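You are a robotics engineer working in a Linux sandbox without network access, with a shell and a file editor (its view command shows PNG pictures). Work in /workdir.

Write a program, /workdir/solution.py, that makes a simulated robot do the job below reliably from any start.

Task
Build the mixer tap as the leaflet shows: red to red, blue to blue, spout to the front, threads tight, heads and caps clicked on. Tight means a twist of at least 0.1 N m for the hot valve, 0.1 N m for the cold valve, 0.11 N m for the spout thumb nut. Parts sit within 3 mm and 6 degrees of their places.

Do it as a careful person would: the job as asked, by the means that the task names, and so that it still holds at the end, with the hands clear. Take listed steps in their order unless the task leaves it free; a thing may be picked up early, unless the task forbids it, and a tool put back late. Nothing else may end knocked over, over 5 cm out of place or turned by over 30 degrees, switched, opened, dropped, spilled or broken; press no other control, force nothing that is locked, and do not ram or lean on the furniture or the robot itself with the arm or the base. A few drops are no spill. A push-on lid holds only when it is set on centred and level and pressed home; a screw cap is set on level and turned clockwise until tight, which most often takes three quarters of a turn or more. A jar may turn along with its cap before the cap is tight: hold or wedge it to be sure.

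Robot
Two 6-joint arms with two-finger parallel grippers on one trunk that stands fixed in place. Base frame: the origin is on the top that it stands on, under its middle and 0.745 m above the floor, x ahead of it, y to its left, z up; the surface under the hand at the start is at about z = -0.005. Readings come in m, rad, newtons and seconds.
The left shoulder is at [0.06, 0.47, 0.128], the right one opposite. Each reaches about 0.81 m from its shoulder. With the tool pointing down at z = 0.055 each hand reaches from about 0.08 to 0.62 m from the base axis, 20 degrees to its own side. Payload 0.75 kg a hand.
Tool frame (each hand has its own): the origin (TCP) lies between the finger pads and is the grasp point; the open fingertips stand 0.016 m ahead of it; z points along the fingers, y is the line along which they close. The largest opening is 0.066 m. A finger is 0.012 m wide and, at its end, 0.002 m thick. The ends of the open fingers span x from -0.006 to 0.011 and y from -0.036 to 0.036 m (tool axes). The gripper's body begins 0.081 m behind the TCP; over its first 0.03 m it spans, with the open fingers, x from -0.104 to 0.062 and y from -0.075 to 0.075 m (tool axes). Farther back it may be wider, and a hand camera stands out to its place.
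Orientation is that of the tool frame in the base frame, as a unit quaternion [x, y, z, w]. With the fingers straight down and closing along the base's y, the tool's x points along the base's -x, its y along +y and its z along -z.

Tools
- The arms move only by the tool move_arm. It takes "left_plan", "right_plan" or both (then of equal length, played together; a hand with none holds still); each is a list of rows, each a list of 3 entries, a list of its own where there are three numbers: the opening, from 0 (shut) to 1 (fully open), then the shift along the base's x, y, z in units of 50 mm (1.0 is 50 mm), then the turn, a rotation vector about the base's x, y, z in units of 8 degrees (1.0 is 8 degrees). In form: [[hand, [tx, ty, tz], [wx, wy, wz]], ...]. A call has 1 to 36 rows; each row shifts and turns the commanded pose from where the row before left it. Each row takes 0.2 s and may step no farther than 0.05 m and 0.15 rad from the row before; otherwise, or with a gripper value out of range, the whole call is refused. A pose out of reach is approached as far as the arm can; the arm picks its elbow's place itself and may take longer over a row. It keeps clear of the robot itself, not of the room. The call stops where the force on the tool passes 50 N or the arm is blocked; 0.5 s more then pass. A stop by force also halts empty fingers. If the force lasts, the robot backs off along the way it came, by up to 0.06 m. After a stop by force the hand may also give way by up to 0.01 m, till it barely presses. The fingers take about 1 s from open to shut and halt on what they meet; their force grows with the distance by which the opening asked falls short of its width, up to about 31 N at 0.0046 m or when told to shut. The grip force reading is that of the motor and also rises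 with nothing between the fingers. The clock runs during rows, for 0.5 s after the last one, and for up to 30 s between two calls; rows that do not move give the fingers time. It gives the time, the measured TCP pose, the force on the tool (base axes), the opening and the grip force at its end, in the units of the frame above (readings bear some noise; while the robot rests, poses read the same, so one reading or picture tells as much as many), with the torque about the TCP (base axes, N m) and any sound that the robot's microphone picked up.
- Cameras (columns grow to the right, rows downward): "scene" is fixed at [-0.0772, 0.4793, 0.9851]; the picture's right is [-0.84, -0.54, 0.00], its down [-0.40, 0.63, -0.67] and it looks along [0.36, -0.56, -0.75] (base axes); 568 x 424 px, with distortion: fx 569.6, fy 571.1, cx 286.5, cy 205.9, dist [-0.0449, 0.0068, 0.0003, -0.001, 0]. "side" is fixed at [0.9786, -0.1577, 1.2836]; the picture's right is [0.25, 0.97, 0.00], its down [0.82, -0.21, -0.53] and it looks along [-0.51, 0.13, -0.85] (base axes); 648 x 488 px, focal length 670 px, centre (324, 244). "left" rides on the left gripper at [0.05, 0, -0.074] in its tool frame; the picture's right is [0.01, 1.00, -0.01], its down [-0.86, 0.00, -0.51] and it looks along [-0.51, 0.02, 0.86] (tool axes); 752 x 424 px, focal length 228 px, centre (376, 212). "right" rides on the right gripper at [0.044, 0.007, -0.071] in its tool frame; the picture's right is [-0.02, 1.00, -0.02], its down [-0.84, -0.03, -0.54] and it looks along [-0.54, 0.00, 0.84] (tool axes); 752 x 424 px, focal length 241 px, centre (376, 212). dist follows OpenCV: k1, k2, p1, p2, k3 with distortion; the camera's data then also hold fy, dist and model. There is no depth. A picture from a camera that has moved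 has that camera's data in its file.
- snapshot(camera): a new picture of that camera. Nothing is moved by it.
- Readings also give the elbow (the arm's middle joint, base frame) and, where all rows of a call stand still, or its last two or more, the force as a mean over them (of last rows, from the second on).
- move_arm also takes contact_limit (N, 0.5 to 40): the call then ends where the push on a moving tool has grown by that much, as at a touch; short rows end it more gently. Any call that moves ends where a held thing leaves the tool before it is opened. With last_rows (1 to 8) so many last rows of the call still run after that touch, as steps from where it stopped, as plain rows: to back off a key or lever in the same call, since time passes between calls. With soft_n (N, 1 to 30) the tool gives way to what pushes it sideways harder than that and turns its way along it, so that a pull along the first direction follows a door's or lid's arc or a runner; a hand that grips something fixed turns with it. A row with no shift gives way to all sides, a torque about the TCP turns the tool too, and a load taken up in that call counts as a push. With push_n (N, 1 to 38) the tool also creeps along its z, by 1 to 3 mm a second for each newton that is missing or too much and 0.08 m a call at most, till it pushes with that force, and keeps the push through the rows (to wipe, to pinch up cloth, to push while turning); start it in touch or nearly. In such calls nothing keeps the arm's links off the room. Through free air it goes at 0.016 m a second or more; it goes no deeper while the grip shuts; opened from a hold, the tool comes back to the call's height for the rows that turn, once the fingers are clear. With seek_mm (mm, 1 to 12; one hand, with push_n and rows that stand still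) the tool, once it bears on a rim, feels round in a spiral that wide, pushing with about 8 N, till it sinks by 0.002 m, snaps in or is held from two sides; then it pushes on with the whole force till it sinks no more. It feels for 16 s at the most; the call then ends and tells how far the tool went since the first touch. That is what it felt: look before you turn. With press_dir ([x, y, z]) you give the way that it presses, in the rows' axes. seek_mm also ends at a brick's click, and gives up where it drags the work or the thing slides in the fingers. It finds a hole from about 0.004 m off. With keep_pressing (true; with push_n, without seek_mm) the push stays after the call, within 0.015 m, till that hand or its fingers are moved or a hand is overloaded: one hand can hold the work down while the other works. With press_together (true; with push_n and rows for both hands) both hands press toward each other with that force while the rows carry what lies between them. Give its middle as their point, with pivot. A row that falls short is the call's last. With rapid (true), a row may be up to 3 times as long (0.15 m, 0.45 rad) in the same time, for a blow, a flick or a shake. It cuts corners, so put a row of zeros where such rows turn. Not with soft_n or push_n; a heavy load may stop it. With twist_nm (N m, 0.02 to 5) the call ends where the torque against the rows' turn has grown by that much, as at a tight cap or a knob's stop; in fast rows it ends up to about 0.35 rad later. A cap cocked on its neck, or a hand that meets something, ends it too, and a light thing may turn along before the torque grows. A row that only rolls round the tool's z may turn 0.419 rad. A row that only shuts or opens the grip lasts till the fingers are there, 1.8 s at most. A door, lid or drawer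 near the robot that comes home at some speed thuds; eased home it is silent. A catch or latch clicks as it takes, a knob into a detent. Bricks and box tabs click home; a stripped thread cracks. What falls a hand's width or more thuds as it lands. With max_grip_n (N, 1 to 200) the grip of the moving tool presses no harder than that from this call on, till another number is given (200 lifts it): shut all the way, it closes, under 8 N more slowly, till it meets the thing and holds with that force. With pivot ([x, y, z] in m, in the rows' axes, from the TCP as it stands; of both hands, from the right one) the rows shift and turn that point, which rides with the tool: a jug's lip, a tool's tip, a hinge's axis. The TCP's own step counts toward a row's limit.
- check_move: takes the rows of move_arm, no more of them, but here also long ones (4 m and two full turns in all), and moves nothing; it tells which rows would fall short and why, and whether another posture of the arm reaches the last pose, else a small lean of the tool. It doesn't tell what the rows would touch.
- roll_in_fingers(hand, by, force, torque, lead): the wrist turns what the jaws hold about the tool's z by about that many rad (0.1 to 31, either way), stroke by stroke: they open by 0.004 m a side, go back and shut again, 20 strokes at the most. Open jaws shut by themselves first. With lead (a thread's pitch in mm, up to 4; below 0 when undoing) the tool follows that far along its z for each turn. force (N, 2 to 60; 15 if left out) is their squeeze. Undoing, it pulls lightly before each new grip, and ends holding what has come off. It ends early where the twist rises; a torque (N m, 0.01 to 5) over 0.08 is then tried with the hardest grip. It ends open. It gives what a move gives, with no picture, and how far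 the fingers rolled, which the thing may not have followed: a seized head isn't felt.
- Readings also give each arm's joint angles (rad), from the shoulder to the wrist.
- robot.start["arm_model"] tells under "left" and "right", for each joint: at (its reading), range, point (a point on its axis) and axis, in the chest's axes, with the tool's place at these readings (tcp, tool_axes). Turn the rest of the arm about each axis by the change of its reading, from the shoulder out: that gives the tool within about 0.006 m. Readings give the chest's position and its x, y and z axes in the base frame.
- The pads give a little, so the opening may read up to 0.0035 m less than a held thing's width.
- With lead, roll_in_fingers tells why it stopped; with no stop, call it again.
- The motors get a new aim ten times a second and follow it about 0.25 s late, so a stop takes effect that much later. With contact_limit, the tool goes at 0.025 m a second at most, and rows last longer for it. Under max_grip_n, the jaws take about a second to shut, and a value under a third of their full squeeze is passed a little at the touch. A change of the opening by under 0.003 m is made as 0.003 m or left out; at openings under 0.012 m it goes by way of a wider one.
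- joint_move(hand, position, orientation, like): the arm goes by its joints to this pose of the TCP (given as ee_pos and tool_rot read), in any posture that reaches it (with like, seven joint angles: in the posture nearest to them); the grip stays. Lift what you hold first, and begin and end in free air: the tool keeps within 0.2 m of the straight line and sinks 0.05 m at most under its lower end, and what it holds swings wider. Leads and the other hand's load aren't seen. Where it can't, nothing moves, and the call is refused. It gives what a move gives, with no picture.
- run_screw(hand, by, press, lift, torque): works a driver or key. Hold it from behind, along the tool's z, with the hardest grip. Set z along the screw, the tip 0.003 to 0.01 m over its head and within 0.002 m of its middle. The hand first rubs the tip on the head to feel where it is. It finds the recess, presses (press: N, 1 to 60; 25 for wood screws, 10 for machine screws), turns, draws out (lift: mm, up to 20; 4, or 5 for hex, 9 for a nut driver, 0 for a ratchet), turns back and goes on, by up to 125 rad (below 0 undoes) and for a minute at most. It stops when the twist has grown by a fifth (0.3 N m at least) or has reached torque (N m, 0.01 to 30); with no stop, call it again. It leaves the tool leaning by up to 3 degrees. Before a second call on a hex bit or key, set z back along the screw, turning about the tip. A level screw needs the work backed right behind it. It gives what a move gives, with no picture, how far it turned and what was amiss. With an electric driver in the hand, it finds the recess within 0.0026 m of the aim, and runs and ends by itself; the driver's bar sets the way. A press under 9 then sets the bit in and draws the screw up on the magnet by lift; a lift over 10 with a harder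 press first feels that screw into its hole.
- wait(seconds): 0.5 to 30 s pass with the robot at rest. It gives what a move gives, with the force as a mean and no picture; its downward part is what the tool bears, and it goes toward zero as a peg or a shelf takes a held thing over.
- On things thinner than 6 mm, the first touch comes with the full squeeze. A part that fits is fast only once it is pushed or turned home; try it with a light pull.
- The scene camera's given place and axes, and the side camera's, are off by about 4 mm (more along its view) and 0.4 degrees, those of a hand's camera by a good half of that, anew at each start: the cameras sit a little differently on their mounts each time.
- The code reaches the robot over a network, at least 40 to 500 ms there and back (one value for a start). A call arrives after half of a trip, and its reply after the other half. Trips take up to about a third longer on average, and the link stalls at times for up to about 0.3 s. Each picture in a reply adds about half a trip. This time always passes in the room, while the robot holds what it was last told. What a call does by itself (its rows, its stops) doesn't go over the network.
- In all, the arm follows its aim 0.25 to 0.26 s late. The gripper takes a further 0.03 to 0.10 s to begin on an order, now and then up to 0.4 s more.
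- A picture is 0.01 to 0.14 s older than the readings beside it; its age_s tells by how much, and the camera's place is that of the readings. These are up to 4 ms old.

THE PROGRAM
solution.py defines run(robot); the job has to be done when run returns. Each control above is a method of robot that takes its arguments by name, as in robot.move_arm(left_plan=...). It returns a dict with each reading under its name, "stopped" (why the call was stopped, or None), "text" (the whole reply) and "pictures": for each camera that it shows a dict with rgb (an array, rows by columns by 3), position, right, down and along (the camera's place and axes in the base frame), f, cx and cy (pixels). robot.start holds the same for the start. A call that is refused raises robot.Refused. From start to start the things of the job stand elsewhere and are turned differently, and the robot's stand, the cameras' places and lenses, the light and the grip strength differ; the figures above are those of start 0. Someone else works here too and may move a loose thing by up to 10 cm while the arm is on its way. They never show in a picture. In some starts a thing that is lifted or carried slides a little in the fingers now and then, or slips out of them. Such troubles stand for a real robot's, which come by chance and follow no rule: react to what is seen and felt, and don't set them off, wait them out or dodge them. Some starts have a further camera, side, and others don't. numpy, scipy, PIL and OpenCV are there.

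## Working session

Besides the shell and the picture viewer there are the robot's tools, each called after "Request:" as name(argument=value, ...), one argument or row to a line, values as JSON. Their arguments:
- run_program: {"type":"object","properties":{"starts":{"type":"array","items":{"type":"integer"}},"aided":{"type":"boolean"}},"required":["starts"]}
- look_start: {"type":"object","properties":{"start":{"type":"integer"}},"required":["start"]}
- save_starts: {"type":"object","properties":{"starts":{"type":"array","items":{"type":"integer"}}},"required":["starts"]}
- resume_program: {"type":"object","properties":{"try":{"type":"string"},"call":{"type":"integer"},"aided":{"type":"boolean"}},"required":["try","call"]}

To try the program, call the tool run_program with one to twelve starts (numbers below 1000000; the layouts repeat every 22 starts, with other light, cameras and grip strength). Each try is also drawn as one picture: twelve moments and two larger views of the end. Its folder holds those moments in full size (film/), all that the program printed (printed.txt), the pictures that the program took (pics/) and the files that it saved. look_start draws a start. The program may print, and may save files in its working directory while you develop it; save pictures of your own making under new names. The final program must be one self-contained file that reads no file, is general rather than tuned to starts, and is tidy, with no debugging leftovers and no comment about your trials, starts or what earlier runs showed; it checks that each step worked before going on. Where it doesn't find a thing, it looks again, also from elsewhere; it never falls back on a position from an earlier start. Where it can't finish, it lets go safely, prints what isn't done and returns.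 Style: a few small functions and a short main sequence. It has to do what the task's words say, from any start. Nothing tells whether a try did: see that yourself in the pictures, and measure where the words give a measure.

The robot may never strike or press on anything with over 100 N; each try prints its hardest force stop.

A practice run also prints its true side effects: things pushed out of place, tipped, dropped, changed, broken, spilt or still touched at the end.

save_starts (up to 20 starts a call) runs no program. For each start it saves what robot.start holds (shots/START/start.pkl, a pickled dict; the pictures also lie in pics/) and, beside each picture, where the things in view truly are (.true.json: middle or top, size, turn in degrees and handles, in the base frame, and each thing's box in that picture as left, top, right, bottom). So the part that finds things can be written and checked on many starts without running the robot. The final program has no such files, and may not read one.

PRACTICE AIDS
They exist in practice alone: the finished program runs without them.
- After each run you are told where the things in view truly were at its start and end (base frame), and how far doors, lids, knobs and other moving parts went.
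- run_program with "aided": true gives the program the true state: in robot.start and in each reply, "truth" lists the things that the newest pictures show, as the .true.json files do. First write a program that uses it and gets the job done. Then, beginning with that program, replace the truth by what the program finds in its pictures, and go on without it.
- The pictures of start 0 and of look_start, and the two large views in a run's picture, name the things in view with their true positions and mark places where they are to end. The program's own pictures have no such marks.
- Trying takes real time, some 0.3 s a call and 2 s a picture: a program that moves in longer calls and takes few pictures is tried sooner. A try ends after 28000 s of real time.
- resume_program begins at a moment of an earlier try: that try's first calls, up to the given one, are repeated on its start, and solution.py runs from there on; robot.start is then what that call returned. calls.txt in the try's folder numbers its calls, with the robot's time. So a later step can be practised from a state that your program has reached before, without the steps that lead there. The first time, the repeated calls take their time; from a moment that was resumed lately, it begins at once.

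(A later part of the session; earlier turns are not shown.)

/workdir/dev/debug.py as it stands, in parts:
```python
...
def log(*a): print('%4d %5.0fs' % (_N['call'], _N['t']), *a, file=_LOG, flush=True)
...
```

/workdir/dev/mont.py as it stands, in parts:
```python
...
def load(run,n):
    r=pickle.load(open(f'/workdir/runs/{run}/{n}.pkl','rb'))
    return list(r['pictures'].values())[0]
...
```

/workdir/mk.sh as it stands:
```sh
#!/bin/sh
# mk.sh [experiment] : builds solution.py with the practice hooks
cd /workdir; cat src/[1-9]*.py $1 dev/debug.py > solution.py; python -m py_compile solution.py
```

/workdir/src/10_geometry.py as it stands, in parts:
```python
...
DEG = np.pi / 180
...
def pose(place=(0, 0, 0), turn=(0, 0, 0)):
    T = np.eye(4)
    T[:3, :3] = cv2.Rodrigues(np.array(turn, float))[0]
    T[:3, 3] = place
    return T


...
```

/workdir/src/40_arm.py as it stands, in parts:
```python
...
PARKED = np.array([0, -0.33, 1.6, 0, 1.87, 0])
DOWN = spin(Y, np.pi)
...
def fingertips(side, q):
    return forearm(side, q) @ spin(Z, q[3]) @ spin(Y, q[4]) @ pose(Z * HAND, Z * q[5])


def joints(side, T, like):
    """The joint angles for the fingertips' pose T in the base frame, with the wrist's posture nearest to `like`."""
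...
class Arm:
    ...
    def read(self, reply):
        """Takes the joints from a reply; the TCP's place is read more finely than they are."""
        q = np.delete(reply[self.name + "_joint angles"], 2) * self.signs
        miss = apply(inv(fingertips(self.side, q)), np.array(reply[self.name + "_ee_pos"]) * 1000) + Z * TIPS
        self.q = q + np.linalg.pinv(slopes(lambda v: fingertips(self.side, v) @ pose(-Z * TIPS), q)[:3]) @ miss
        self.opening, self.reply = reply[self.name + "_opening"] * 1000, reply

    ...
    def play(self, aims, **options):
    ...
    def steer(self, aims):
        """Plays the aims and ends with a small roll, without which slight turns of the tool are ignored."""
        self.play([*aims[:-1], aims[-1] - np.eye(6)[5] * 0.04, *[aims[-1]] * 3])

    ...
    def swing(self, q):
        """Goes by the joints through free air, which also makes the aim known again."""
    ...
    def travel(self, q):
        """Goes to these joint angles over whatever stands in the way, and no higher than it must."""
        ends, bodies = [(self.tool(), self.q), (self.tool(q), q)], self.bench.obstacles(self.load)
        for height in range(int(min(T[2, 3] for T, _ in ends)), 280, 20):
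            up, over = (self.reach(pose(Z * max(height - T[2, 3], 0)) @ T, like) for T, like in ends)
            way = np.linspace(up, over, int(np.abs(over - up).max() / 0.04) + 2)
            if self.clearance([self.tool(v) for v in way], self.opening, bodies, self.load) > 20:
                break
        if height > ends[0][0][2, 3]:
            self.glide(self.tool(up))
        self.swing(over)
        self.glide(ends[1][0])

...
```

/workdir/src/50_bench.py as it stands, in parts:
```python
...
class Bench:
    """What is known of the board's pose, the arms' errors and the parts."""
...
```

Request:
run_program(
  starts=[0,1,13,16,8,18],
  aided=true,
)

```text
start 0: the program crashed; ended at 0 s after 0 calls; force stops 0; side effects: none; picture: runs/013_start0/film.png
truly, at the start (base frame, m): valve seal middle [0.202, 0.02, 0.017], turned 78.0 degrees; valve shroud middle [0.384, -0.225, 0.018], turned 87.0 degrees; valve seal middle [0.224, -0.183, 0.017], turned 91.0 degrees; valve shroud middle [0.298, -0.272, 0.018], turned 48.0 degrees; spout bearing middle [0.292, -0.343, 0.018], turned -91.0 degrees; swivel spout middle [0.417, -0.065, 0.038], turned 6.0 degrees; hot valve middle [0.467, 0.142, 0.017], turned 30.0 degrees; hot tap head middle [0.372, 0.099, 0.024], turned -82.0 degrees; hot index cap middle [0.216, -0.134, 0.015], turned 103.0 degrees; cold valve middle [0.448, -0.409, 0.008], turned -82.0 degrees; cold tap head middle [0.262, 0.097, 0.024], turned 21.0 degrees; cold index cap middle [0.208, -0.036, 0.015], turned 125.0 degrees; spout thumb nut middle [0.436, -0.337, 0.016], turned 59.0 degrees; mixer body middle [0.315, -0.071, 0.084], turned -84.0 degrees; mixer tap board middle [0.315, -0.071, 0.018], turned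 -84.0 degrees
truly, at the end (base frame, m): valve seal middle [0.202, 0.02, 0.017], turned 78.0 degrees; valve shroud middle [0.384, -0.225, 0.018], turned 87.0 degrees; valve seal middle [0.224, -0.183, 0.017], turned 91.0 degrees; valve shroud middle [0.298, -0.272, 0.018], turned 48.0 degrees; spout bearing middle [0.292, -0.343, 0.018], turned -91.0 degrees; swivel spout middle [0.417, -0.065, 0.038], turned 6.0 degrees; hot valve middle [0.467, 0.142, 0.017], turned 30.0 degrees; hot tap head middle [0.372, 0.099, 0.024], turned -82.0 degrees; hot index cap middle [0.216, -0.134, 0.015], turned 103.0 degrees; cold valve middle [0.448, -0.409, 0.008], turned -82.0 degrees; cold tap head middle [0.262, 0.097, 0.024], turned 21.0 degrees; cold index cap middle [0.208, -0.036, 0.015], turned 125.0 degrees; spout thumb nut middle [0.436, -0.337, 0.016], turned 59.0 degrees; mixer body middle [0.315, -0.071, 0.084], turned -84.0 degrees; mixer tap board middle [0.315, -0.071, 0.018], turned -84.0 degrees
Traceback (most recent call last):
  File "solution.py", line 677, in run
    try: _run(Spy(robot))
         ~~~~^^^^^^^^^^^^
  File "solution.py", line 617, in run
    list(bench.survey(arm))
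    ~~~~^^^^^^^^^^^^^^^^^^^
  File "solution.py", line 583, in survey
    self.make_way(arm)
    ~~~~~~~~~~~~~^^^^^
  File "solution.py", line 579, in make_way
    arm.travel(PARKED)
    ~~~~~~~~~~^^^^^^^^
  File "solution.py", line 515, in travel
    if height > ends[0][0][2, 3]:
       ^^^^^^
UnboundLocalError: cannot access local variable 'height' where it is not associated with a value

start 1: the program crashed; ended at 0 s after 0 calls; force stops 0; side effects: none; picture: runs/013_start1/film.png
truly, at the start (base frame, m): valve seal middle [0.095, 0.063, 0.013], turned 101.0 degrees; valve shroud middle [0.197, 0.138, 0.014], turned -42.0 degrees; valve seal middle [0.101, -0.141, 0.013], turned -89.0 degrees; valve shroud middle [0.181, -0.205, 0.014], turned -106.0 degrees; spout bearing middle [0.156, -0.302, 0.014], turned 94.0 degrees; swivel spout middle [0.301, -0.038, 0.034], turned 2.0 degrees; hot valve middle [0.125, 0.257, 0.016], turned 110.0 degrees; hot tap head middle [0.272, 0.123, 0.019], turned 130.0 degrees; hot index cap middle [0.095, -0.02, 0.011], turned -120.0 degrees; cold valve middle [0.313, -0.352, 0.007], turned -47.0 degrees; cold tap head middle [0.273, -0.237, 0.019], turned 99.0 degrees; cold index cap middle [0.099, -0.071, 0.011], turned -60.0 degrees; spout thumb nut middle [0.099, -0.321, 0.012], turned 27.0 degrees
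truly, at the end (base frame, m): valve seal middle [0.095, 0.063, 0.013], turned 101.0 degrees; valve shroud middle [0.197, 0.138, 0.014], turned -42.0 degrees; valve seal middle [0.101, -0.141, 0.013], turned -89.0 degrees; valve shroud middle [0.181, -0.205, 0.014], turned -106.0 degrees; spout bearing middle [0.156, -0.302, 0.014], turned 94.0 degrees; swivel spout middle [0.301, -0.038, 0.034], turned 2.0 degrees; hot valve middle [0.125, 0.257, 0.016], turned 110.0 degrees; hot tap head middle [0.272, 0.123, 0.019], turned 130.0 degrees; hot index cap middle [0.095, -0.02, 0.011], turned -120.0 degrees; cold valve middle [0.313, -0.352, 0.007], turned -47.0 degrees; cold tap head middle [0.273, -0.237, 0.019], turned 99.0 degrees; cold index cap middle [0.099, -0.071, 0.011], turned -60.0 degrees; spout thumb nut middle [0.099, -0.321, 0.012], turned 27.0 degrees
Traceback (most recent call last):
  File "solution.py", line 677, in run
    try: _run(Spy(robot))
         ~~~~^^^^^^^^^^^^
  File "solution.py", line 617, in run
    list(bench.survey(arm))
    ~~~~^^^^^^^^^^^^^^^^^^^
  File "solution.py", line 583, in survey
    self.make_way(arm)
    ~~~~~~~~~~~~~^^^^^
  File "solution.py", line 579, in make_way
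    arm.travel(PARKED)
    ~~~~~~~~~~^^^^^^^^
  File "solution.py", line 515, in travel
    if height > ends[0][0][2, 3]:
       ^^^^^^
UnboundLocalError: cannot access local variable 'height' where it is not associated with a value

start 13: the program ran to its end; ended at 171 s after 112 calls; force stops 0; side effects: none; picture: runs/013_start13/film.png
truly, at the start (base frame, m): valve seal middle [0.185, 0.081, 0.017], turned 99.0 degrees; valve shroud middle [0.249, 0.205, 0.018], turned 96.0 degrees; valve seal middle [0.202, -0.106, 0.017], turned 114.0 degrees; valve shroud middle [0.351, 0.143, 0.018], turned -108.0 degrees; spout bearing middle [0.263, -0.253, 0.017], turned 87.0 degrees; swivel spout middle [0.381, 0.0, 0.036], turned 6.0 degrees; hot valve middle [0.073, 0.152, 0.008], turned 44.0 degrees; hot tap head middle [0.305, -0.167, 0.023], turned -178.0 degrees; hot index cap middle [0.189, 0.004, 0.015], turned 38.0 degrees; cold valve middle [0.387, -0.251, 0.022], turned -81.0 degrees; cold tap head middle [0.375, -0.145, 0.023], turned 75.0 degrees; cold index cap middle [0.215, -0.025, 0.015], turned -20.0 degrees; spout thumb nut middle [0.446, -0.231, 0.009], turned -35.0 degrees; mixer body middle [0.287, -0.004, 0.078], turned -85.0 degrees; mixer tap board middle [0.287, -0.004, 0.018], turned -85.0 degrees; mixer tap leaflet middle [0.557, 0.03, 0.129], turned -85.0 degrees
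truly, at the end (base frame, m): valve seal middle [0.185, 0.081, 0.017], turned 99.0 degrees; valve shroud middle [0.249, 0.205, 0.018], turned 96.0 degrees; valve seal middle [0.202, -0.106, 0.017], turned 114.0 degrees; valve shroud middle [0.351, 0.143, 0.018], turned -108.0 degrees; spout bearing middle [0.263, -0.253, 0.017], turned 87.0 degrees; swivel spout middle [0.381, 0.0, 0.036], turned 6.0 degrees; hot valve middle [0.073, 0.152, 0.008], turned 44.0 degrees; hot tap head middle [0.305, -0.167, 0.023], turned -178.0 degrees; hot index cap middle [0.189, 0.004, 0.015], turned 38.0 degrees; cold valve middle [0.387, -0.251, 0.022], turned -81.0 degrees; cold tap head middle [0.375, -0.145, 0.023], turned 75.0 degrees; cold index cap middle [0.215, -0.025, 0.015], turned -20.0 degrees; spout thumb nut middle [0.446, -0.231, 0.009], turned -35.0 degrees; mixer body middle [0.287, -0.004, 0.078], turned -85.0 degrees; mixer tap board middle [0.287, -0.004, 0.018], turned -85.0 degrees; mixer tap leaflet middle [0.557, 0.03, 0.129], turned -85.0 degrees

start 16: the program ran to its end; ended at 156 s after 110 calls; force stops 0; side effects: none; picture: runs/013_start16/film.png
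truly, at the start (base frame, m): valve seal middle [0.17, 0.064, 0.013], turned 85.0 degrees; valve shroud middle [0.28, 0.139, 0.014], turned -80.0 degrees; valve seal middle [0.187, -0.136, 0.013], turned 110.0 degrees; valve shroud middle [0.348, 0.157, 0.014], turned -47.0 degrees; spout bearing middle [0.25, -0.294, 0.014], turned 82.0 degrees; swivel spout middle [0.379, -0.024, 0.034], turned 5.0 degrees; hot valve middle [0.103, 0.227, 0.013], turned 137.0 degrees; hot tap head middle [0.391, -0.197, 0.019], turned -177.0 degrees; hot index cap middle [0.191, -0.08, 0.011], turned 50.0 degrees; cold valve middle [0.181, -0.391, 0.004], turned -123.0 degrees; cold tap head middle [0.297, -0.203, 0.019], turned 92.0 degrees; cold index cap middle [0.178, -0.015, 0.011], turned 155.0 degrees; spout thumb nut middle [0.386, -0.344, 0.0], turned 63.0 degrees; mixer body middle [0.278, -0.027, 0.079], turned -85.0 degrees; mixer tap board middle [0.278, -0.027, 0.014], turned -85.0 degrees; mixer tap leaflet middle [0.542, -0.068, 0.124], turned -88.0 degrees
truly, at the end (base frame, m): valve seal middle [0.17, 0.064, 0.013], turned 85.0 degrees; valve shroud middle [0.28, 0.139, 0.014], turned -80.0 degrees; valve seal middle [0.187, -0.136, 0.013], turned 110.0 degrees; valve shroud middle [0.348, 0.157, 0.014], turned -47.0 degrees; spout bearing middle [0.25, -0.294, 0.014], turned 82.0 degrees; swivel spout middle [0.379, -0.024, 0.034], turned 5.0 degrees; hot valve middle [0.103, 0.227, 0.013], turned 137.0 degrees; hot tap head middle [0.391, -0.197, 0.019], turned -177.0 degrees; hot index cap middle [0.191, -0.08, 0.011], turned 50.0 degrees; cold valve middle [0.181, -0.391, 0.004], turned -123.0 degrees; cold tap head middle [0.297, -0.203, 0.019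], turned 92.0 degrees; cold index cap middle [0.178, -0.015, 0.011], turned 155.0 degrees; spout thumb nut middle [0.386, -0.344, 0.0], turned 63.0 degrees; mixer body middle [0.278, -0.027, 0.079], turned -85.0 degrees; mixer tap board middle [0.278, -0.027, 0.014], turned -85.0 degrees; mixer tap leaflet middle [0.542, -0.068, 0.124], turned -88.0 degrees

start 8: the program ran to its end; ended at 172 s after 120 calls; force stops 0; side effects: none; picture: runs/013_start8/film.png
truly, at the start (base frame, m): valve seal middle [0.24, 0.063, 0.018], turned -98.0 degrees; valve shroud middle [0.331, 0.141, 0.019], turned -123.0 degrees; valve seal middle [0.254, -0.14, 0.018], turned 82.0 degrees; valve shroud middle [0.356, -0.22, 0.019], turned 55.0 degrees; spout bearing middle [0.314, -0.302, 0.018], turned -59.0 degrees; swivel spout middle [0.45, -0.031, 0.039], turned 4.0 degrees; hot valve middle [0.518, 0.252, 0.008], turned 67.0 degrees; hot tap head middle [0.452, -0.218, 0.024], turned 76.0 degrees; hot index cap middle [0.249, -0.085, 0.015], turned 15.0 degrees; cold valve middle [0.416, -0.35, 0.012], turned -133.0 degrees; cold tap head middle [0.415, 0.133, 0.024], turned -126.0 degrees; cold index cap middle [0.243, -0.014, 0.015], turned 156.0 degrees; spout thumb nut middle [0.228, -0.252, 0.017], turned -11.0 degrees; mixer body middle [0.348, -0.032, 0.084], turned -86.0 degrees; mixer tap board middle [0.348, -0.032, 0.019], turned -86.0 degrees; mixer tap leaflet middle [0.614, -0.021, 0.128], turned -86.0 degrees
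truly, at the end (base frame, m): valve seal middle [0.24, 0.063, 0.018], turned -98.0 degrees; valve shroud middle [0.331, 0.141, 0.019], turned -123.0 degrees; valve seal middle [0.254, -0.14, 0.018], turned 82.0 degrees; valve shroud middle [0.356, -0.22, 0.019], turned 55.0 degrees; spout bearing middle [0.314, -0.302, 0.018], turned -59.0 degrees; swivel spout middle [0.45, -0.031, 0.039], turned 4.0 degrees; hot valve middle [0.518, 0.252, 0.008], turned 67.0 degrees; hot tap head middle [0.452, -0.218, 0.024], turned 76.0 degrees; hot index cap middle [0.249, -0.085, 0.015], turned 15.0 degrees; cold valve middle [0.416, -0.35, 0.012], turned -133.0 degrees; cold tap head middle [0.415, 0.133, 0.024], turned -126.0 degrees; cold index cap middle [0.243, -0.014, 0.015], turned 156.0 degrees; spout thumb nut middle [0.228, -0.252, 0.017], turned -11.0 degrees; mixer body middle [0.348, -0.032, 0.084], turned -86.0 degrees; mixer tap board middle [0.348, -0.032, 0.019], turned -86.0 degrees; mixer tap leaflet middle [0.614, -0.021, 0.128], turned -86.0 degrees

start 18: the program ran to its end; ended at 149 s after 109 calls; force stops 0; side effects: none; picture: runs/013_start18/film.png
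truly, at the start (base frame, m): valve seal middle [0.168, 0.023, 0.02], turned -91.0 degrees; valve shroud middle [0.28, 0.079, 0.021], turned -152.0 degrees; valve seal middle [0.169, -0.186, 0.02], turned 77.0 degrees; valve shroud middle [0.34, 0.053, 0.021], turned -122.0 degrees; spout bearing middle [0.221, -0.354, 0.02], turned 97.0 degrees; swivel spout middle [0.377, -0.087, 0.041], turned 0.0 degrees; hot valve middle [0.113, 0.042, 0.014], turned -133.0 degrees; hot tap head middle [0.291, -0.239, 0.026], turned 152.0 degrees; hot index cap middle [0.191, -0.029, 0.017], turned 141.0 degrees; cold valve middle [0.154, -0.296, 0.023], turned -74.0 degrees; cold tap head middle [0.38, -0.248, 0.026], turned -20.0 degrees; cold index cap middle [0.17, -0.106, 0.017], turned -94.0 degrees; spout thumb nut middle [0.36, -0.351, 0.019], turned -46.0 degrees; mixer tap leaflet middle [0.536, -0.122, 0.13], turned -91.0 degrees; mixer body middle [0.273, -0.081, 0.088], turned -90.0 degrees; mixer tap board middle [0.273, -0.081, 0.021], turned -90.0 degrees
truly, at the end (base frame, m): valve seal middle [0.168, 0.023, 0.02], turned -91.0 degrees; valve shroud middle [0.28, 0.079, 0.021], turned -152.0 degrees; valve seal middle [0.169, -0.186, 0.02], turned 77.0 degrees; valve shroud middle [0.34, 0.053, 0.021], turned -122.0 degrees; spout bearing middle [0.221, -0.354, 0.02], turned 97.0 degrees; swivel spout middle [0.377, -0.087, 0.041], turned 0.0 degrees; hot valve middle [0.113, 0.042, 0.014], turned -133.0 degrees; hot tap head middle [0.291, -0.239, 0.026], turned 152.0 degrees; hot index cap middle [0.191, -0.029, 0.017], turned 141.0 degrees; cold valve middle [0.154, -0.296, 0.023], turned -74.0 degrees; cold tap head middle [0.38, -0.248, 0.026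], turned -20.0 degrees; cold index cap middle [0.17, -0.106, 0.017], turned -94.0 degrees; spout thumb nut middle [0.36, -0.351, 0.019], turned -46.0 degrees; mixer body middle [0.273, -0.081, 0.088], turned -90.0 degrees; mixer tap board middle [0.273, -0.081, 0.021], turned -90.0 degrees; mixer tap leaflet middle [0.536, -0.122, 0.13], turned -91.0 degrees
```

```bash
cd /workdir; sed -i 's/for height in range(int(min(T\[2, 3\] for T, _ in ends)), 280, 20):/for height in range(int(min(260, *(T[2, 3] for T, _ in ends))), 280, 20):/' src/40_arm.py; for s in 13 8; do echo == $s; cut -c1-170 runs/013_start$s/log.txt | grep -v "look [1-4] \|look [89] \|look 1[01] "; done; grep -h "END\|!\|REF" runs/013_start1[68]/log.txt
```

```text
== 13
  19    27s   look 5 left q 0.70 [-1.3 0.4 0.7 | -0.0 0.1 -0.1] tool [  0.9  92.2 124.1]
  20    30s   settle 1 [-0.9 -2.2  0.9] -> [-0.3  0.4 -0.3] [-0.4  0.3 -0.3]
  21    30s   look 6 left q 0.70 [0.1 -0.1 0.2 | 0.0 0.0 0.0] tool [  0.4  89.6 125.6]
  31    46s   settle 10 [-1.9  2.6 -2. ] -> [0.3 0.6 0.2] [ 0.3  0.  -0. ]
  41    62s   settle 10 [ 3.4 -1.9  2.5] -> [ 0.2 -1.4  1.6] [ 0.2 -0.4 -0. ]
  42    64s   settle 1 [-1.6 -0.1  0. ] -> [-0.3 -0.3 -0.2] [ 0.1 -0.5  0.1]
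  52    79s   settle 10 [-0.4 -1.5  1.6] -> [-0.9  1.  -2. ] [ 0.  -0.  -0.1]
  54    83s   settle 2 [-0.7  1.3 -3. ] -> [0.4 0.2 0.5] [ 0.  -0.8 -0.3]
  55    84s down [0.6 -0.2 -6.0 | 0.0 0.1 -0.1]
  56    86s down [-0.3 1.8 -11.3 | 0.3 0.1 0.1]
  57    88s down [-0.3 -1.1 -13.4 | -0.3 -0.0 0.3]
  58    88s   look 7 left q 0.71 [-0.1 0.1 -0.1 | -0.0 -0.0 0.0] tool [ -0.1  88.9 111.6]
  58    88s [ 0.4 16.9 11.3  0.4  0.7 -0.1  5.1  9.9  7.   1.5 -0.1  5.2]
  76   114s   look 12 right q 0.72 [0.4 -0.3 0.5 | -0.0 -0.1 0.0] tool [  0.3 -89.7 126.6]
  77   116s   settle 1 [-0.3 -0.3 -1.6] -> [-0.3  0.2 -0.3] [-0.1 -0.1 -0.2]
  78   116s   look 13 right q 0.72 [-0.1 0.0 -0.0 | -0.0 -0.0 -0.0] tool [  0.1 -90.1 125.2]
  80   120s   settle 2 [-1.6  2.  -1.2] -> [-0.1  0.3  0.4] [ 0.5 -0.3  0. ]
  89   135s   settle 9 [ 0.9 -3.1  2.2] -> [ 0.4 -0.1 -0.3] [ 0.2 -0.3  0.1]
  93   142s   settle 4 [ 3.  -1.  -1.1] -> [ 0.2 -0.   0.1] [-0.1  0.3  0.3]
 102   156s   settle 9 [-2.2  2.5  1. ] -> [ 0.4 -0.2 -0.2] [-0.  -0.3  0. ]
 108   166s   settle 6 [ 0.6 -0.3 -1.2] -> [-0.1  0.  -0.6] [-0.1 -0.3 -0.1]
 109   167s down [1.3 0.0 -5.2 | 0.1 -0.2 -0.0]
 110   169s down [0.2 1.1 -9.1 | 0.1 -0.1 0.3]
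 111   171s down [-0.1 0.4 -15.3 | -0.0 -0.1 -0.2]
 112   171s   look 14 right q 0.71 [-0.1 0.0 0.4 | 0.0 -0.0 0.0] tool [ -0.4 -89.5 109.6]
 112   171s [ 0.6 17.7 12.1  0.2 -0.7 -0.7  4.   9.6  5.6  2.1  0.3  5.2]
 112   171s END real 129 s, cpu 4 s
== 8
  20    27s   look 5 left q 0.67 [-0.2 -0.1 1.2 | -0.1 0.1 -0.0] tool [  0.1  89.9 125.3]
  20    27s   settle 0 [-0.1  0.1 -0.3] -> [-0.1  0.1 -0.3] [-0.1 -0.1 -0.2]
  21    27s   look 6 left q 0.67 [-0.0 0.0 0.0 | -0.0 0.0 -0.0] tool [  0.1  89.9 125.2]
  26    35s   settle 5 [ 0.1  0.3 -1.6] -> [ 0.4 -0.1 -0.2] [-0.1 -0.5  0.4]
  27    36s   settle 1 [-1.3  0.5 -0.3] -> [ 0.4  0.1 -0.4] [-0.3 -0.8 -0.2]
  34    47s   settle 7 [ 2.6 -1.8  0.3] -> [-0.4 -0.1 -0.2] [0.2 0.6 0.1]
  38    53s   settle 4 [-3.  -0.8  1.7] -> [ 0.2  0.  -0.3] [-0.3 -0.  -0.1]
  48    68s   settle 10 [ 2.1  1.7 -1.4] -> [-0.2  0.4 -0.9] [ 0.5 -0.1  0.2]
  49    70s down [-0.3 -0.4 -5.2 | 0.1 -0.1 -0.2]
  50    72s down [0.1 -0.4 -9.9 | -0.0 -0.1 -0.1]
  51    73s down [0.7 -0.2 -14.4 | 0.1 0.1 0.1]
  52    73s   look 7 left q 0.68 [0.1 -0.1 0.2 | 0.0 0.0 -0.0] tool [  0.4  89.8 110.3]
  52    73s [ 0.2 21.  10.   1.8  0.4 -0.9  4.3 11.5  6.4  0.3  0.5  5.4]
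  70    98s   look 12 right q 0.73 [0.5 0.0 -0.4 | -0.2 0.1 0.0] tool [  0.2 -89.9 123.5]
  76   107s   settle 6 [-0.2 -0.1  1.5] -> [ 0.3 -0.   0.3] [-0.1 -0.3  0.2]
  77   107s   look 13 right q 0.74 [-0.1 -0.1 0.1 | -0.0 -0.0 0.0] tool [ -0.2 -90.1 124.5]
  87   123s   settle 10 [ 1.  -2.   2.2] -> [0.2 0.1 0.2] [-0.4 -0.3 -0.1]
  89   126s   settle 2 [ 0.5  1.7 -2. ] -> [ 0.1 -0.3 -0.2] [-0.1 -0.2 -0.2]
  99   141s   settle 10 [-1.7  2.1  2.6] -> [0.6 0.3 0.2] [ 0.2 -0.1  0.2]
 108   154s   settle 9 [ 1.5 -1.3 -3. ] -> [0.5 0.  0.1] [ 0.1 -0.   0.1]
 116   166s   settle 8 [ 0.4 -0.2  1. ] -> [ 0.2 -0.2  0.2] [0.1 0.  0.1]
 117   168s down [1.1 0.7 -3.8 | 0.1 -0.1 -0.3]
 118   170s down [0.2 -0.5 -10.4 | -0.2 0.1 -0.3]
 119   172s down [-1.1 -0.0 -16.0 | 0.1 0.2 -0.0]
 120   172s   look 14 right q 0.71 [0.1 0.1 -0.2 | -0.0 0.0 -0.0] tool [ -1.1 -90.3 108.7]
 120   172s [ 1.9 16.9  8.8 -1.2  1.7  0.9  4.4  8.   7.1  1.   0.6  4.9]
 120   172s END real 133 s, cpu 4 s
 110   156s END real 123 s, cpu 4 s
 109   149s END real 121 s, cpu 4 s
```

```bash
cd /workdir && python - <<'EOF'
import pickle,numpy as np
M=pickle.load(open('runs/013_start8/moves.pkl','rb'))
M=[m for m in M if m[0]==-1 and m[2]==1]
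f=lambda v:' '.join('%5.1f'%x for x in v*1e3)
for s,l,n,q0,a0,g,a,q,lag in M[:40]:
    print('want',f((g-q0)[:5]),'| aim',f((a-a0)[:5]),'| got',f((q-q0)[:5]),'| e',f(q-a))
EOF
```

```text
want   0.0  -3.3  -0.1   0.1   0.9 | aim   0.0  -9.6   0.0   0.0   2.9 | got   0.6   0.2  -3.6  -0.3   7.1 | e  -1.4  19.8  12.4  -3.1   3.1  -0.0
want  -0.1  -1.1  -0.2  -0.6  -1.8 | aim   0.0  -1.4   0.0  -4.2  -1.1 | got  -1.0   0.2   0.2  -0.4  -3.9 | e  -2.4  21.5  12.7   0.7   0.3  -7.8
want   0.2  -1.6   0.1   1.4   1.6 | aim   0.0  -2.5   0.0   4.7   1.4 | got   0.9  -0.6  -1.1   2.4   4.5 | e  -1.5  23.4  11.6  -1.6   3.3  -2.9
want  -0.3  -0.3  -0.1  -2.0  -1.4 | aim   0.0   0.0   0.0  -4.7  -0.2 | got  -0.4   0.1  -0.1  -0.2   1.9 | e  -1.8  23.5  11.5   2.9   5.4  -6.7
want  -0.2  -0.2  -0.2  -1.3  -3.1 | aim   0.0   0.0   0.0  -0.3  -0.7 | got  -0.4  -0.0   0.5  -5.2  -6.6 | e  -2.2  23.5  12.0  -1.9  -0.5  -3.4
want   0.4  -0.8   0.2   3.4   2.5 | aim   1.2  -0.2   0.0   3.8   0.4 | got   0.2   0.2  -0.1   5.1   3.8 | e  -3.3  23.9  11.9  -0.6   2.9  -9.0
want  -1.0  -4.9   0.0  -7.8   3.3 | aim  -8.0  -6.4   0.0  -9.9   3.5 | got   0.4  -0.0  -0.4  -8.6   5.8 | e   4.8  30.3  12.1   0.3   4.5  -6.2
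want  -0.2  -4.3  -0.3  -1.8  -1.6 | aim   0.0  -3.8   0.0  -2.4   0.3 | got  -0.8  -3.5  -0.2  -3.4  -4.9 | e   3.9  30.6  11.9  -0.7  -0.7  -2.6
want   0.3  -1.0   0.2   2.2   2.9 | aim   0.0  -0.6   0.0   3.5  -0.1 | got  -2.2   0.2  -0.8   4.9   4.3 | e   1.7  31.4  11.1   0.7   3.7  -5.8
want   0.3  -0.5  -0.0   2.1  -0.1 | aim   0.0  -1.4   0.0   3.9   0.0 | got   0.1  -4.4   1.0   2.9  -5.1 | e   1.7  28.4  12.1  -0.3  -1.4  -8.3
want  -0.0   3.0   0.4  -0.2   3.3 | aim   0.0   9.1  10.0   0.0  -0.8 | got   0.3   0.4   0.1  -0.7  -0.1 | e   2.1  19.7   2.2  -1.0  -0.7 -11.3
want  -0.0   2.6   0.4  -0.2   3.3 | aim   0.0   3.4   2.7   0.0   1.1 | got  -0.1   0.0   1.0  -2.0   5.0 | e   2.0  16.4   0.5  -3.1   3.2  -6.5
want   0.2   2.2  -0.1   1.4  -2.3 | aim   0.0   2.5   0.0  -0.7  -0.6 | got   0.5  -0.7   0.7  -1.8  -4.1 | e   2.6  13.1   1.2  -4.1  -0.3   1.0
want   0.3   2.3   0.1   1.9   0.7 | aim   0.0   1.0   0.0  -0.3  -1.3 | got  -0.1  -0.5   1.2   3.9  -0.3 | e   2.4  11.6   2.4   0.1   0.7  -5.5
want  -0.1   2.1   0.1  -0.9  -0.4 | aim   0.0   0.8   0.0  -1.4  -0.3 | got  -0.4   0.5   0.5  -2.2  -3.9 | e   2.0  11.3   2.9  -0.6  -2.9 -10.4
want   0.2   1.2   0.2   1.4   2.6 | aim   0.0   0.4   0.0   2.3  -0.9 | got  -0.0   2.1  -0.4   2.0   4.6 | e   2.0  13.0   2.5  -0.9   2.6  -5.5
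want   0.4   4.6  -0.3   3.2  -6.6 | aim   5.6   5.1 -10.8   3.6  -3.8 | got  -0.1   1.6  -0.0   3.0  -2.8 | e  -3.7   9.5  13.3  -1.6   3.7  -4.6
want   0.1   3.0  -0.2   1.1  -4.0 | aim   0.0   1.5   0.0   0.9  -1.2 | got   0.3   4.9  -3.7   2.2  -0.5 | e  -3.4  12.8   9.6  -0.4   4.4  -2.1
want   1.3  -5.6  -0.3   9.9  -1.0 | aim   2.4 -14.9  -6.1  10.7   1.4 | got   2.9  -0.6  -3.0   5.4  -0.9 | e  -2.9  27.1  12.7  -5.7   2.2  -4.6
want   0.1  -3.2   0.1   1.0   2.9 | aim   0.0  -1.4   0.0  -2.5   2.6 | got   0.1  -0.0  -1.6   0.0   5.4 | e  -2.8  28.4  11.2  -3.1   4.9  -9.8
want   0.1  -2.0  -0.1   0.8  -0.4 | aim   0.0  -2.1   0.0   0.3   2.1 | got   0.3   0.1  -0.1   1.7  -3.2 | e  -2.5  30.6  11.0  -1.7  -0.3  -1.8
want  -0.1  -2.2   0.1  -0.9   2.6 | aim   0.0  -2.7   0.0  -2.2  -0.4 | got   0.5  -2.2   0.4   0.2  -1.6 | e  -2.0  31.0  11.4   0.7  -1.5  -5.0
want  -0.3  -0.3   0.3  -2.0   3.6 | aim   0.0   0.0   0.0  -1.5   0.5 | got  -0.2  -0.7  -0.4  -2.1   1.5 | e  -2.2  30.3  11.0   0.1  -0.5  -5.5
want  -0.0   0.7   0.2  -0.1   2.5 | aim   0.0  12.0   0.0   0.0   1.0 | got   0.2   0.3  -0.5  -0.9  -2.5 | e  -2.0  18.6  10.5  -0.8  -4.0  -4.5
want   0.0   0.5   0.4   0.3   5.4 | aim   0.0   2.2  10.5   1.7   1.5 | got   0.1  -0.4   1.8   1.0   7.0 | e  -1.9  16.0   1.9  -1.4   1.5  -1.3
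want  -0.1   0.2  -0.2  -0.6  -3.0 | aim   0.0   0.0   0.0  -2.4  -1.7 | got   0.1   0.5  -0.0   0.1  -0.3 | e  -1.8  16.4   1.8   1.0   2.9  -6.8
want  -0.1  -0.2  -0.2  -0.9  -2.6 | aim   0.0   0.0   0.0  -0.6  -1.0 | got   0.0  -0.0   0.0  -0.0  -0.0 | e  -1.8  16.4   1.8   1.6   3.9  -6.1
want  -0.1  -0.2  -0.2  -0.9  -2.6 | aim   0.0   0.0   0.0  -0.4  -0.9 | got   0.0   0.0  -0.0   0.0   0.0 | e  -1.8  16.4   1.8   2.1   4.8  -8.5
want  -1.0   6.4   0.2  -7.3  -0.5 | aim  -7.2   7.9   0.0  -6.9   1.3 | got  -0.2   0.1   1.0  -8.1  -0.7 | e   5.2   8.6   2.8   0.9   2.8  -5.6
want  -0.1   5.7   0.2  -0.7  -1.0 | aim   0.0   6.0   0.0  -1.3  -1.1 | got   0.3   2.7   2.1  -3.8  -6.9 | e   5.5   5.3   4.9  -1.7  -3.0  -3.1
want   0.2   1.5   0.3   1.7   3.3 | aim   0.0   0.3   3.6   1.9  -0.6 | got  -3.6   2.0   1.8   4.7   0.6 | e   1.9   7.0   3.1   1.2  -1.8  -7.7
want   0.5  -1.5   0.0   4.0   0.9 | aim   5.0 -14.3   0.0   6.1  -1.0 | got  -0.1   0.1   5.3   4.0  -3.6 | e  -3.1  21.5   8.4  -0.9  -4.5  -2.6
want   0.1  -4.8  -0.3   1.1  -1.4 | aim   0.0  -5.9   0.0   1.1  -6.3 | got   0.2  -0.3   0.8   0.1  -3.2 | e  -2.9  27.0   9.2  -1.8  -1.4  -4.7
want   0.1  -5.1  -0.2   0.6   0.7 | aim   0.0  -4.5   0.0   0.1   0.7 | got  -0.3  -3.0   0.2  -0.1  -1.3 | e  -3.2  28.4   9.4  -2.1  -3.4  -6.9
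want   0.2  -2.3   0.0   1.2   1.4 | aim   0.0  -1.3   0.0   0.8  -0.0 | got   0.2  -1.0  -0.2   0.1  -0.7 | e  -2.9  28.8   9.2  -2.8  -4.0  -5.5
want   0.1  -1.3   0.1   0.7   2.2 | aim   0.0  -0.6   0.0   0.0   0.6 | got  -0.4  -0.4   0.0  -0.2   5.7 | e  -3.4  29.0   9.3  -3.0   1.1  -5.7
want   0.2  -0.7  -0.3   1.5  -3.1 | aim   0.0  -1.6   0.0   1.0  -1.9 | got   0.5  -0.6  -0.0   2.2  -1.7 | e  -2.8  30.0   9.2  -1.7   1.3  -8.0
want  -0.2  -2.0  -0.1  -1.6  -0.5 | aim   0.0  -2.0   0.0  -3.5   0.5 | got  -0.4   0.0  -0.4  -2.2   1.7 | e  -3.2  32.1   8.9  -0.4   2.5  -6.9
want   0.1  -1.8  -0.2   0.8  -1.6 | aim   0.0  -2.1   0.0   2.8   0.0 | got  -0.0  -2.0   0.4   5.0  -1.7 | e  -3.3  32.2   9.3   1.7   0.8  -9.8
want  -0.4  -0.2  -0.1  -3.0  -0.6 | aim  -8.8   0.0   0.0  -1.9  -0.7 | got   0.2   0.4  -0.4  -6.9  -0.5 | e   5.7  32.6   8.8  -3.2   0.9  -3.2
```

```bash
cd /workdir && ls runs/007_start0 runs/006_start0 | head -30; sed -n '/^def run/,$p' runs/007_start0/solution.py | tail -14; cut -c1-88 runs/007_start0/o.txt 2>/dev/null | tr -s ' ' | head -120
```

```text
runs/006_start0:
calls.txt
film
film.png
log.pkl
pics
printed.txt
solution.py

runs/007_start0:
calls.txt
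film
film.png
log.pkl
pics
printed.txt
solution.py
        a.last=robot.joint_move(hand='right',position=list(p),orientation=list(Rot.from_matrix(R).as_quat()),like=list(np.insert(q,2,0)))
        if tag: rep(tag,q)
    q0=K.ik(np.array([0.32,-0.16,0.16]),Rz(50)@DOWN,K.at)
    cmd(q0,'go');print(a.last['text'][-300:])
    print(robot.check_move(right_plan=[[1,[1,0,0],[0,1,0]]]))
    for i in range(6):
        cmd(q0-0.06,'');cmd(q0,'rep')
    for j in (4,1):
        for d in range(2,22,2): cmd(q0+np.eye(6)[j]*d*1e-3,'j%d'%j)
        cmd(q0-0.06,'');cmd(q0,'rep')
    for i in range(4): cmd(q0+(i%2)*1e-4,'tiny')
    for i in range(5): a.rel(hold=3);rep('zero',q0)
    for i in range(8): a.rel([0,0,1e-5*(-1)**i],hold=3);rep('eps',q0)
    pickle.dump((robot.start,log),open('log.pkl','wb'))
```

```bash
cd /workdir && cat > dev/x2.py <<'EOF'
def run(robot):
    bench = Bench(robot, []);a=bench.arms[1];E=np.eye(6)
    q0=joints(-1,pose((320,-160,150),Z*50*DEG)@DOWN,PARKED);T0=fingertips(-1,q0)
    def show(tag,L): log(tag,' '.join('(%.1f %.1f %.1f)'%tuple(p) for p in L))
    P=lambda:(inv(T0)@fingertips(-1,a.q))[:3,3]
    def home(): a.swing(q0-.05+a.lag[:6]);a.swing(q0+a.lag[:6])
    def many(tag,n,f):
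        home();L=[P()];Q=[a.q]
        for i in range(n): f(i);L.append(P());Q.append(a.q)
        show(tag,L);log('     q sd',np.std(Q,0)*1e3,'net',(Q[-1]-Q[0])*1e3)
    sh=lambda d:joints(-1,T0@pose(d),q0)
    many('zero',5,lambda i:a.play([q0]*2))
    many('flush',8,lambda i:a.steer([q0]))
    many('smallflush',8,lambda i:a.play([q0-E[5]*.015,q0,q0]))
    many('jm',6,lambda i:a.swing(q0+a.lag[:6]))
    many('jm4',12,lambda i:a.swing(q0+a.lag[:6]+E[4]*.002*(i+1)))
    many('x',16,lambda i:a.play([sh(X*.5*(i+1))]))
    many('y',16,lambda i:a.play([sh(Y*.5*(i+1))]))
    many('q4',16,lambda i:a.play([q0+E[4]*.002*(i+1)]))
    many('q3',16,lambda i:a.play([q0+E[3]*.002*(i+1)]))
    many('q1',12,lambda i:a.play([q0+E[1]*.003*(i+1)]))
    many('z',12,lambda i:a.play([sh(Z*1.5*(i+1))]))
EOF
./mk.sh dev/x2.py
```

```text
(no output)
```

Request:
run_program(
  starts=[8],
  aided=true,
)

```text
start 8: the program ran to its end; ended at 147 s after 149 calls; force stops 0; side effects: none; picture: runs/014_start8/film.png
truly, at the start (base frame, m): valve seal middle [0.24, 0.063, 0.018], turned -98.0 degrees; valve shroud middle [0.331, 0.141, 0.019], turned -123.0 degrees; valve seal middle [0.254, -0.14, 0.018], turned 82.0 degrees; valve shroud middle [0.356, -0.22, 0.019], turned 55.0 degrees; spout bearing middle [0.314, -0.302, 0.018], turned -59.0 degrees; swivel spout middle [0.45, -0.031, 0.039], turned 4.0 degrees; hot valve middle [0.518, 0.252, 0.008], turned 67.0 degrees; hot tap head middle [0.452, -0.218, 0.024], turned 76.0 degrees; hot index cap middle [0.249, -0.085, 0.015], turned 15.0 degrees; cold valve middle [0.416, -0.35, 0.012], turned -133.0 degrees; cold tap head middle [0.415, 0.133, 0.024], turned -126.0 degrees; cold index cap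 middle [0.243, -0.014, 0.015], turned 156.0 degrees; spout thumb nut middle [0.228, -0.252, 0.017], turned -11.0 degrees; mixer body middle [0.348, -0.032, 0.084], turned -86.0 degrees; mixer tap board middle [0.348, -0.032, 0.019], turned -86.0 degrees; mixer tap leaflet middle [0.614, -0.021, 0.128], turned -86.0 degrees
truly, at the end (base frame, m): valve seal middle [0.24, 0.063, 0.018], turned -98.0 degrees; valve shroud middle [0.331, 0.141, 0.019], turned -123.0 degrees; valve seal middle [0.254, -0.14, 0.018], turned 82.0 degrees; valve shroud middle [0.356, -0.22, 0.019], turned 55.0 degrees; spout bearing middle [0.314, -0.302, 0.018], turned -59.0 degrees; swivel spout middle [0.45, -0.031, 0.039], turned 4.0 degrees; hot valve middle [0.518, 0.252, 0.008], turned 67.0 degrees; hot tap head middle [0.452, -0.218, 0.024], turned 76.0 degrees; hot index cap middle [0.249, -0.085, 0.015], turned 15.0 degrees; cold valve middle [0.416, -0.35, 0.012], turned -133.0 degrees; cold tap head middle [0.415, 0.133, 0.024], turned -126.0 degrees; cold index cap middle [0.243, -0.014, 0.015], turned 156.0 degrees; spout thumb nut middle [0.228, -0.252, 0.017], turned -11.0 degrees; mixer body middle [0.348, -0.032, 0.084], turned -86.0 degrees; mixer tap board middle [0.348, -0.032, 0.019], turned -86.0 degrees; mixer tap leaflet middle [0.614, -0.021, 0.128], turned -86.0 degrees
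```

```bash
cd /workdir && cat $(ls -d runs/*_start8 | tail -1)/log.txt | cut -c12-
```

```text
 zero (-0.9 -1.5 1.7) (0.0 -0.7 3.0) (0.0 -0.7 3.0) (0.0 -0.7 3.0) (0.0 -0.7 3.0) (0.0 -0.7 3.0)
      q sd [0.2 0.7 0.7 0.9 0.8 0.7] net [0.6 1.8 2.  2.3 2.1 2. ]
 flush (-1.1 -1.2 1.9) (1.1 0.2 4.1) (0.9 -0.7 4.6) (0.3 0.2 4.7) (1.0 -0.0 5.3) (0.4 -0.4 5.4) (1.3 -0.7 5.3) (2.2 -0.1 5.7) (2.1 -0.1 5.7)
      q sd [0.2 1.4 2.  1.8 2.4 1.9] net [0.2 4.4 6.9 5.1 6.6 2. ]
 smallflush (-1.0 -1.5 2.1) (0.4 -1.0 4.0) (1.1 -1.0 4.4) (1.1 -1.5 4.4) (2.7 -1.2 5.1) (1.2 -1.1 5.1) (1.2 -1.1 5.1) (1.2 -1.1 5.1) (1.5 -1.5 5.2)
      q sd [0.2 1.  1.9 1.2 2.5 1.3] net [ 0.5  3.4  5.9 -0.8  4.5  2. ]
 jm (-0.8 -1.5 1.9) (-0.0 -1.4 2.5) (-0.0 -1.4 2.5) (-0.0 -1.4 2.5) (-0.0 -1.4 2.5) (-0.0 -1.4 2.5) (-0.0 -1.4 2.5)
      q sd [0.1 0.1 0.8 0.3 0.2 0. ] net [-0.3 -0.3  2.4  0.9  0.5  0. ]
 jm4 (-0.4 -1.1 1.9) (-0.0 -1.2 2.7) (0.3 -1.1 3.0) (0.8 -1.0 3.5) (1.8 -0.5 4.2) (4.1 -0.8 5.0) (4.1 -0.8 5.1) (4.2 -0.7 5.1) (4.2 -0.7 5.1) (5.2 -0.2 4.8) (5.2 -0.2 4.8) (5.3 -0.1 4.9) (6.0 0.3 5.0)
      q sd [0.2 1.2 2.2 2.2 8.  0.3] net [-0.2  4.1  5.3  6.9 23.7  1. ]
 x (-0.9 -1.3 1.9) (0.2 -0.4 2.9) (0.2 -0.4 2.9) (2.0 -0.6 4.8) (2.7 -0.6 5.7) (2.8 -0.5 5.7) (3.6 -0.6 7.0) (3.6 -0.6 7.0) (3.6 -0.6 7.0) (4.5 -0.6 8.0) (4.7 -0.6 8.4) (5.1 -0.7 9.6) (5.8 -0.4 10.6) (6.4 -0.5 10.9) (6.4 -0.5 10.7) (7.8 -0.5 11.1) (7.8 -0.5 10.9)
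      q sd [ 0.3  1.7 11.1  0.9  3.1  0.6] net [-0.2 -2.3 34.   3.9 -2.6  2. ]
 y (-1.0 -1.2 2.1) (0.3 -0.3 2.9) (0.4 -0.3 3.2) (0.4 -0.3 3.3) (0.7 -0.3 3.3) (0.9 -0.1 3.3) (0.7 1.2 3.4) (0.8 1.4 3.3) (0.8 1.6 3.3) (0.8 1.7 3.3) (0.7 2.8 3.1) (0.7 3.1 3.1) (0.7 3.3 3.1) (0.7 4.3 3.3) (0.7 4.6 3.3) (0.7 5.8 3.2) (0.8 5.9 3.3)
      q sd [5.3 0.6 0.3 1.1 1.7 6.6] net [15.   2.5  0.7  5.   7.3 24. ]
 q4 (-0.5 -1.6 1.7) (0.5 -1.4 3.4) (0.5 -1.4 3.4) (1.3 -1.4 4.3) (1.3 -1.4 4.4) (1.7 -1.1 4.0) (2.6 -1.1 5.3) (2.6 -1.1 5.3) (3.6 -0.7 5.3) (3.6 -1.1 5.3) (5.0 -0.7 5.7) (6.5 -1.2 5.7) (6.5 -1.2 5.7) (6.5 -1.2 5.7) (8.0 -0.5 5.8) (8.0 -0.5 5.8) (8.1 -0.4 5.8)
      q sd [0.4 0.4 3.9 1.5 9.  2.3] net [ 0.6  1.1 13.   4.3 23.9  7. ]
 q3 (-0.5 -1.1 2.0) (1.8 -1.1 4.3) (1.2 0.4 4.5) (1.4 0.4 4.5) (1.4 0.4 4.5) (1.4 0.4 4.5) (0.4 1.5 4.3) (0.4 1.5 4.3) (0.9 2.2 4.3) (1.6 2.1 4.5) (1.4 3.8 4.6) (0.8 3.8 4.6) (0.8 3.8 4.6) (0.8 3.8 4.6) (0.4 5.2 4.5) (0.8 5.6 4.5) (0.7 5.7 4.8)
      q sd [0.3 1.5 0.3 9.8 2.6 0.9] net [ 0.7  7.4 -0.4 30.3  6.5  4. ]
 q1 (-0.7 -1.8 2.2) (0.6 -1.6 4.4) (0.4 -1.6 5.2) (1.0 -1.5 7.4) (1.3 -1.4 8.3) (0.6 -1.3 8.4) (1.2 -1.5 11.5) (1.3 -1.5 12.2) (0.3 -1.3 12.5) (0.1 -1.4 14.7) (-0.1 -0.8 15.6) (1.5 -0.9 18.1) (1.2 -0.9 18.1)
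      q sd [ 0.3 11.2  1.6  1.   3.1  0.5] net [ 0.6 35.8  4.9  3.3  4.5  2. ]
 z (-1.1 -1.5 2.1) (0.7 -1.4 4.0) (1.0 -1.6 5.9) (0.5 -1.6 7.7) (0.7 -1.5 9.3) (0.7 -1.3 11.2) (0.6 -1.3 12.3) (0.8 -1.5 13.3) (1.1 -1.5 14.2) (0.5 -1.2 15.7) (0.5 -1.4 17.3) (0.7 -1.3 19.1) (0.5 -1.4 20.1)
      q sd [ 0.3  3.4 14.1  0.5 16.7  1.2] net [ -0.3  11.1  45.8   0.9 -50.    4. ]
 END real 100 s, cpu 1 s
```

```bash
cd /workdir && python - <<'EOF'
s=open('dev/x2.py').read().split("    many('zero'")[0]
s+='''    up=lambda q,d:joints(-1,pose(Z*d)@fingertips(-1,q),q)
    vf=lambda q,d=3:a.play([up(q,d),q,q])
    many('vflush3',8,lambda i:vf(q0))
    many('vflush6',8,lambda i:vf(q0,6))
    many('q4v',14,lambda i:vf(q0+E[4]*.002*(i+1)))
    many('q3v',14,lambda i:vf(q0+E[3]*.002*(i+1)))
    many('yv',14,lambda i:vf(sh(Y*.4*(i+1))))
    many('xv10',16,lambda i:vf(sh(X*.6*(4-abs(i-3))),10))
    many('xv20',16,lambda i:vf(sh(X*.6*(4-abs(i-3))),20))
    def spiral(d,R=3,n=12): a.play([sh(d+R*(1-k/n)*np.array([np.cos(k*1.57),np.sin(k*1.57),0])) for k in range(n+1)])
    many('spiral',12,lambda i:spiral((X+Y)*.6*(4-abs(i-3))))
'''
open('dev/x2.py','w').write(s)
EOF
./mk.sh dev/x2.py
```

```text
(no output)
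```

Request:
run_program(
  starts=[8],
  aided=true,
)

```text
start 8: the program ran to its end; ended at 173 s after 118 calls; force stops 0; side effects: none; picture: runs/015_start8/film.png
truly, at the start (base frame, m): valve seal middle [0.24, 0.063, 0.018], turned -98.0 degrees; valve shroud middle [0.331, 0.141, 0.019], turned -123.0 degrees; valve seal middle [0.254, -0.14, 0.018], turned 82.0 degrees; valve shroud middle [0.356, -0.22, 0.019], turned 55.0 degrees; spout bearing middle [0.314, -0.302, 0.018], turned -59.0 degrees; swivel spout middle [0.45, -0.031, 0.039], turned 4.0 degrees; hot valve middle [0.518, 0.252, 0.008], turned 67.0 degrees; hot tap head middle [0.452, -0.218, 0.024], turned 76.0 degrees; hot index cap middle [0.249, -0.085, 0.015], turned 15.0 degrees; cold valve middle [0.416, -0.35, 0.012], turned -133.0 degrees; cold tap head middle [0.415, 0.133, 0.024], turned -126.0 degrees; cold index cap middle [0.243, -0.014, 0.015], turned 156.0 degrees; spout thumb nut middle [0.228, -0.252, 0.017], turned -11.0 degrees; mixer body middle [0.348, -0.032, 0.084], turned -86.0 degrees; mixer tap board middle [0.348, -0.032, 0.019], turned -86.0 degrees; mixer tap leaflet middle [0.614, -0.021, 0.128], turned -86.0 degrees
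truly, at the end (base frame, m): valve seal middle [0.24, 0.063, 0.018], turned -98.0 degrees; valve shroud middle [0.331, 0.141, 0.019], turned -123.0 degrees; valve seal middle [0.254, -0.14, 0.018], turned 82.0 degrees; valve shroud middle [0.356, -0.22, 0.019], turned 55.0 degrees; spout bearing middle [0.314, -0.302, 0.018], turned -59.0 degrees; swivel spout middle [0.45, -0.031, 0.039], turned 4.0 degrees; hot valve middle [0.518, 0.252, 0.008], turned 67.0 degrees; hot tap head middle [0.452, -0.218, 0.024], turned 76.0 degrees; hot index cap middle [0.249, -0.085, 0.015], turned 15.0 degrees; cold valve middle [0.416, -0.35, 0.012], turned -133.0 degrees; cold tap head middle [0.415, 0.133, 0.024], turned -126.0 degrees; cold index cap middle [0.243, -0.014, 0.015], turned 156.0 degrees; spout thumb nut middle [0.228, -0.252, 0.017], turned -11.0 degrees; mixer body middle [0.348, -0.032, 0.084], turned -86.0 degrees; mixer tap board middle [0.348, -0.032, 0.019], turned -86.0 degrees; mixer tap leaflet middle [0.614, -0.021, 0.128], turned -86.0 degrees
```

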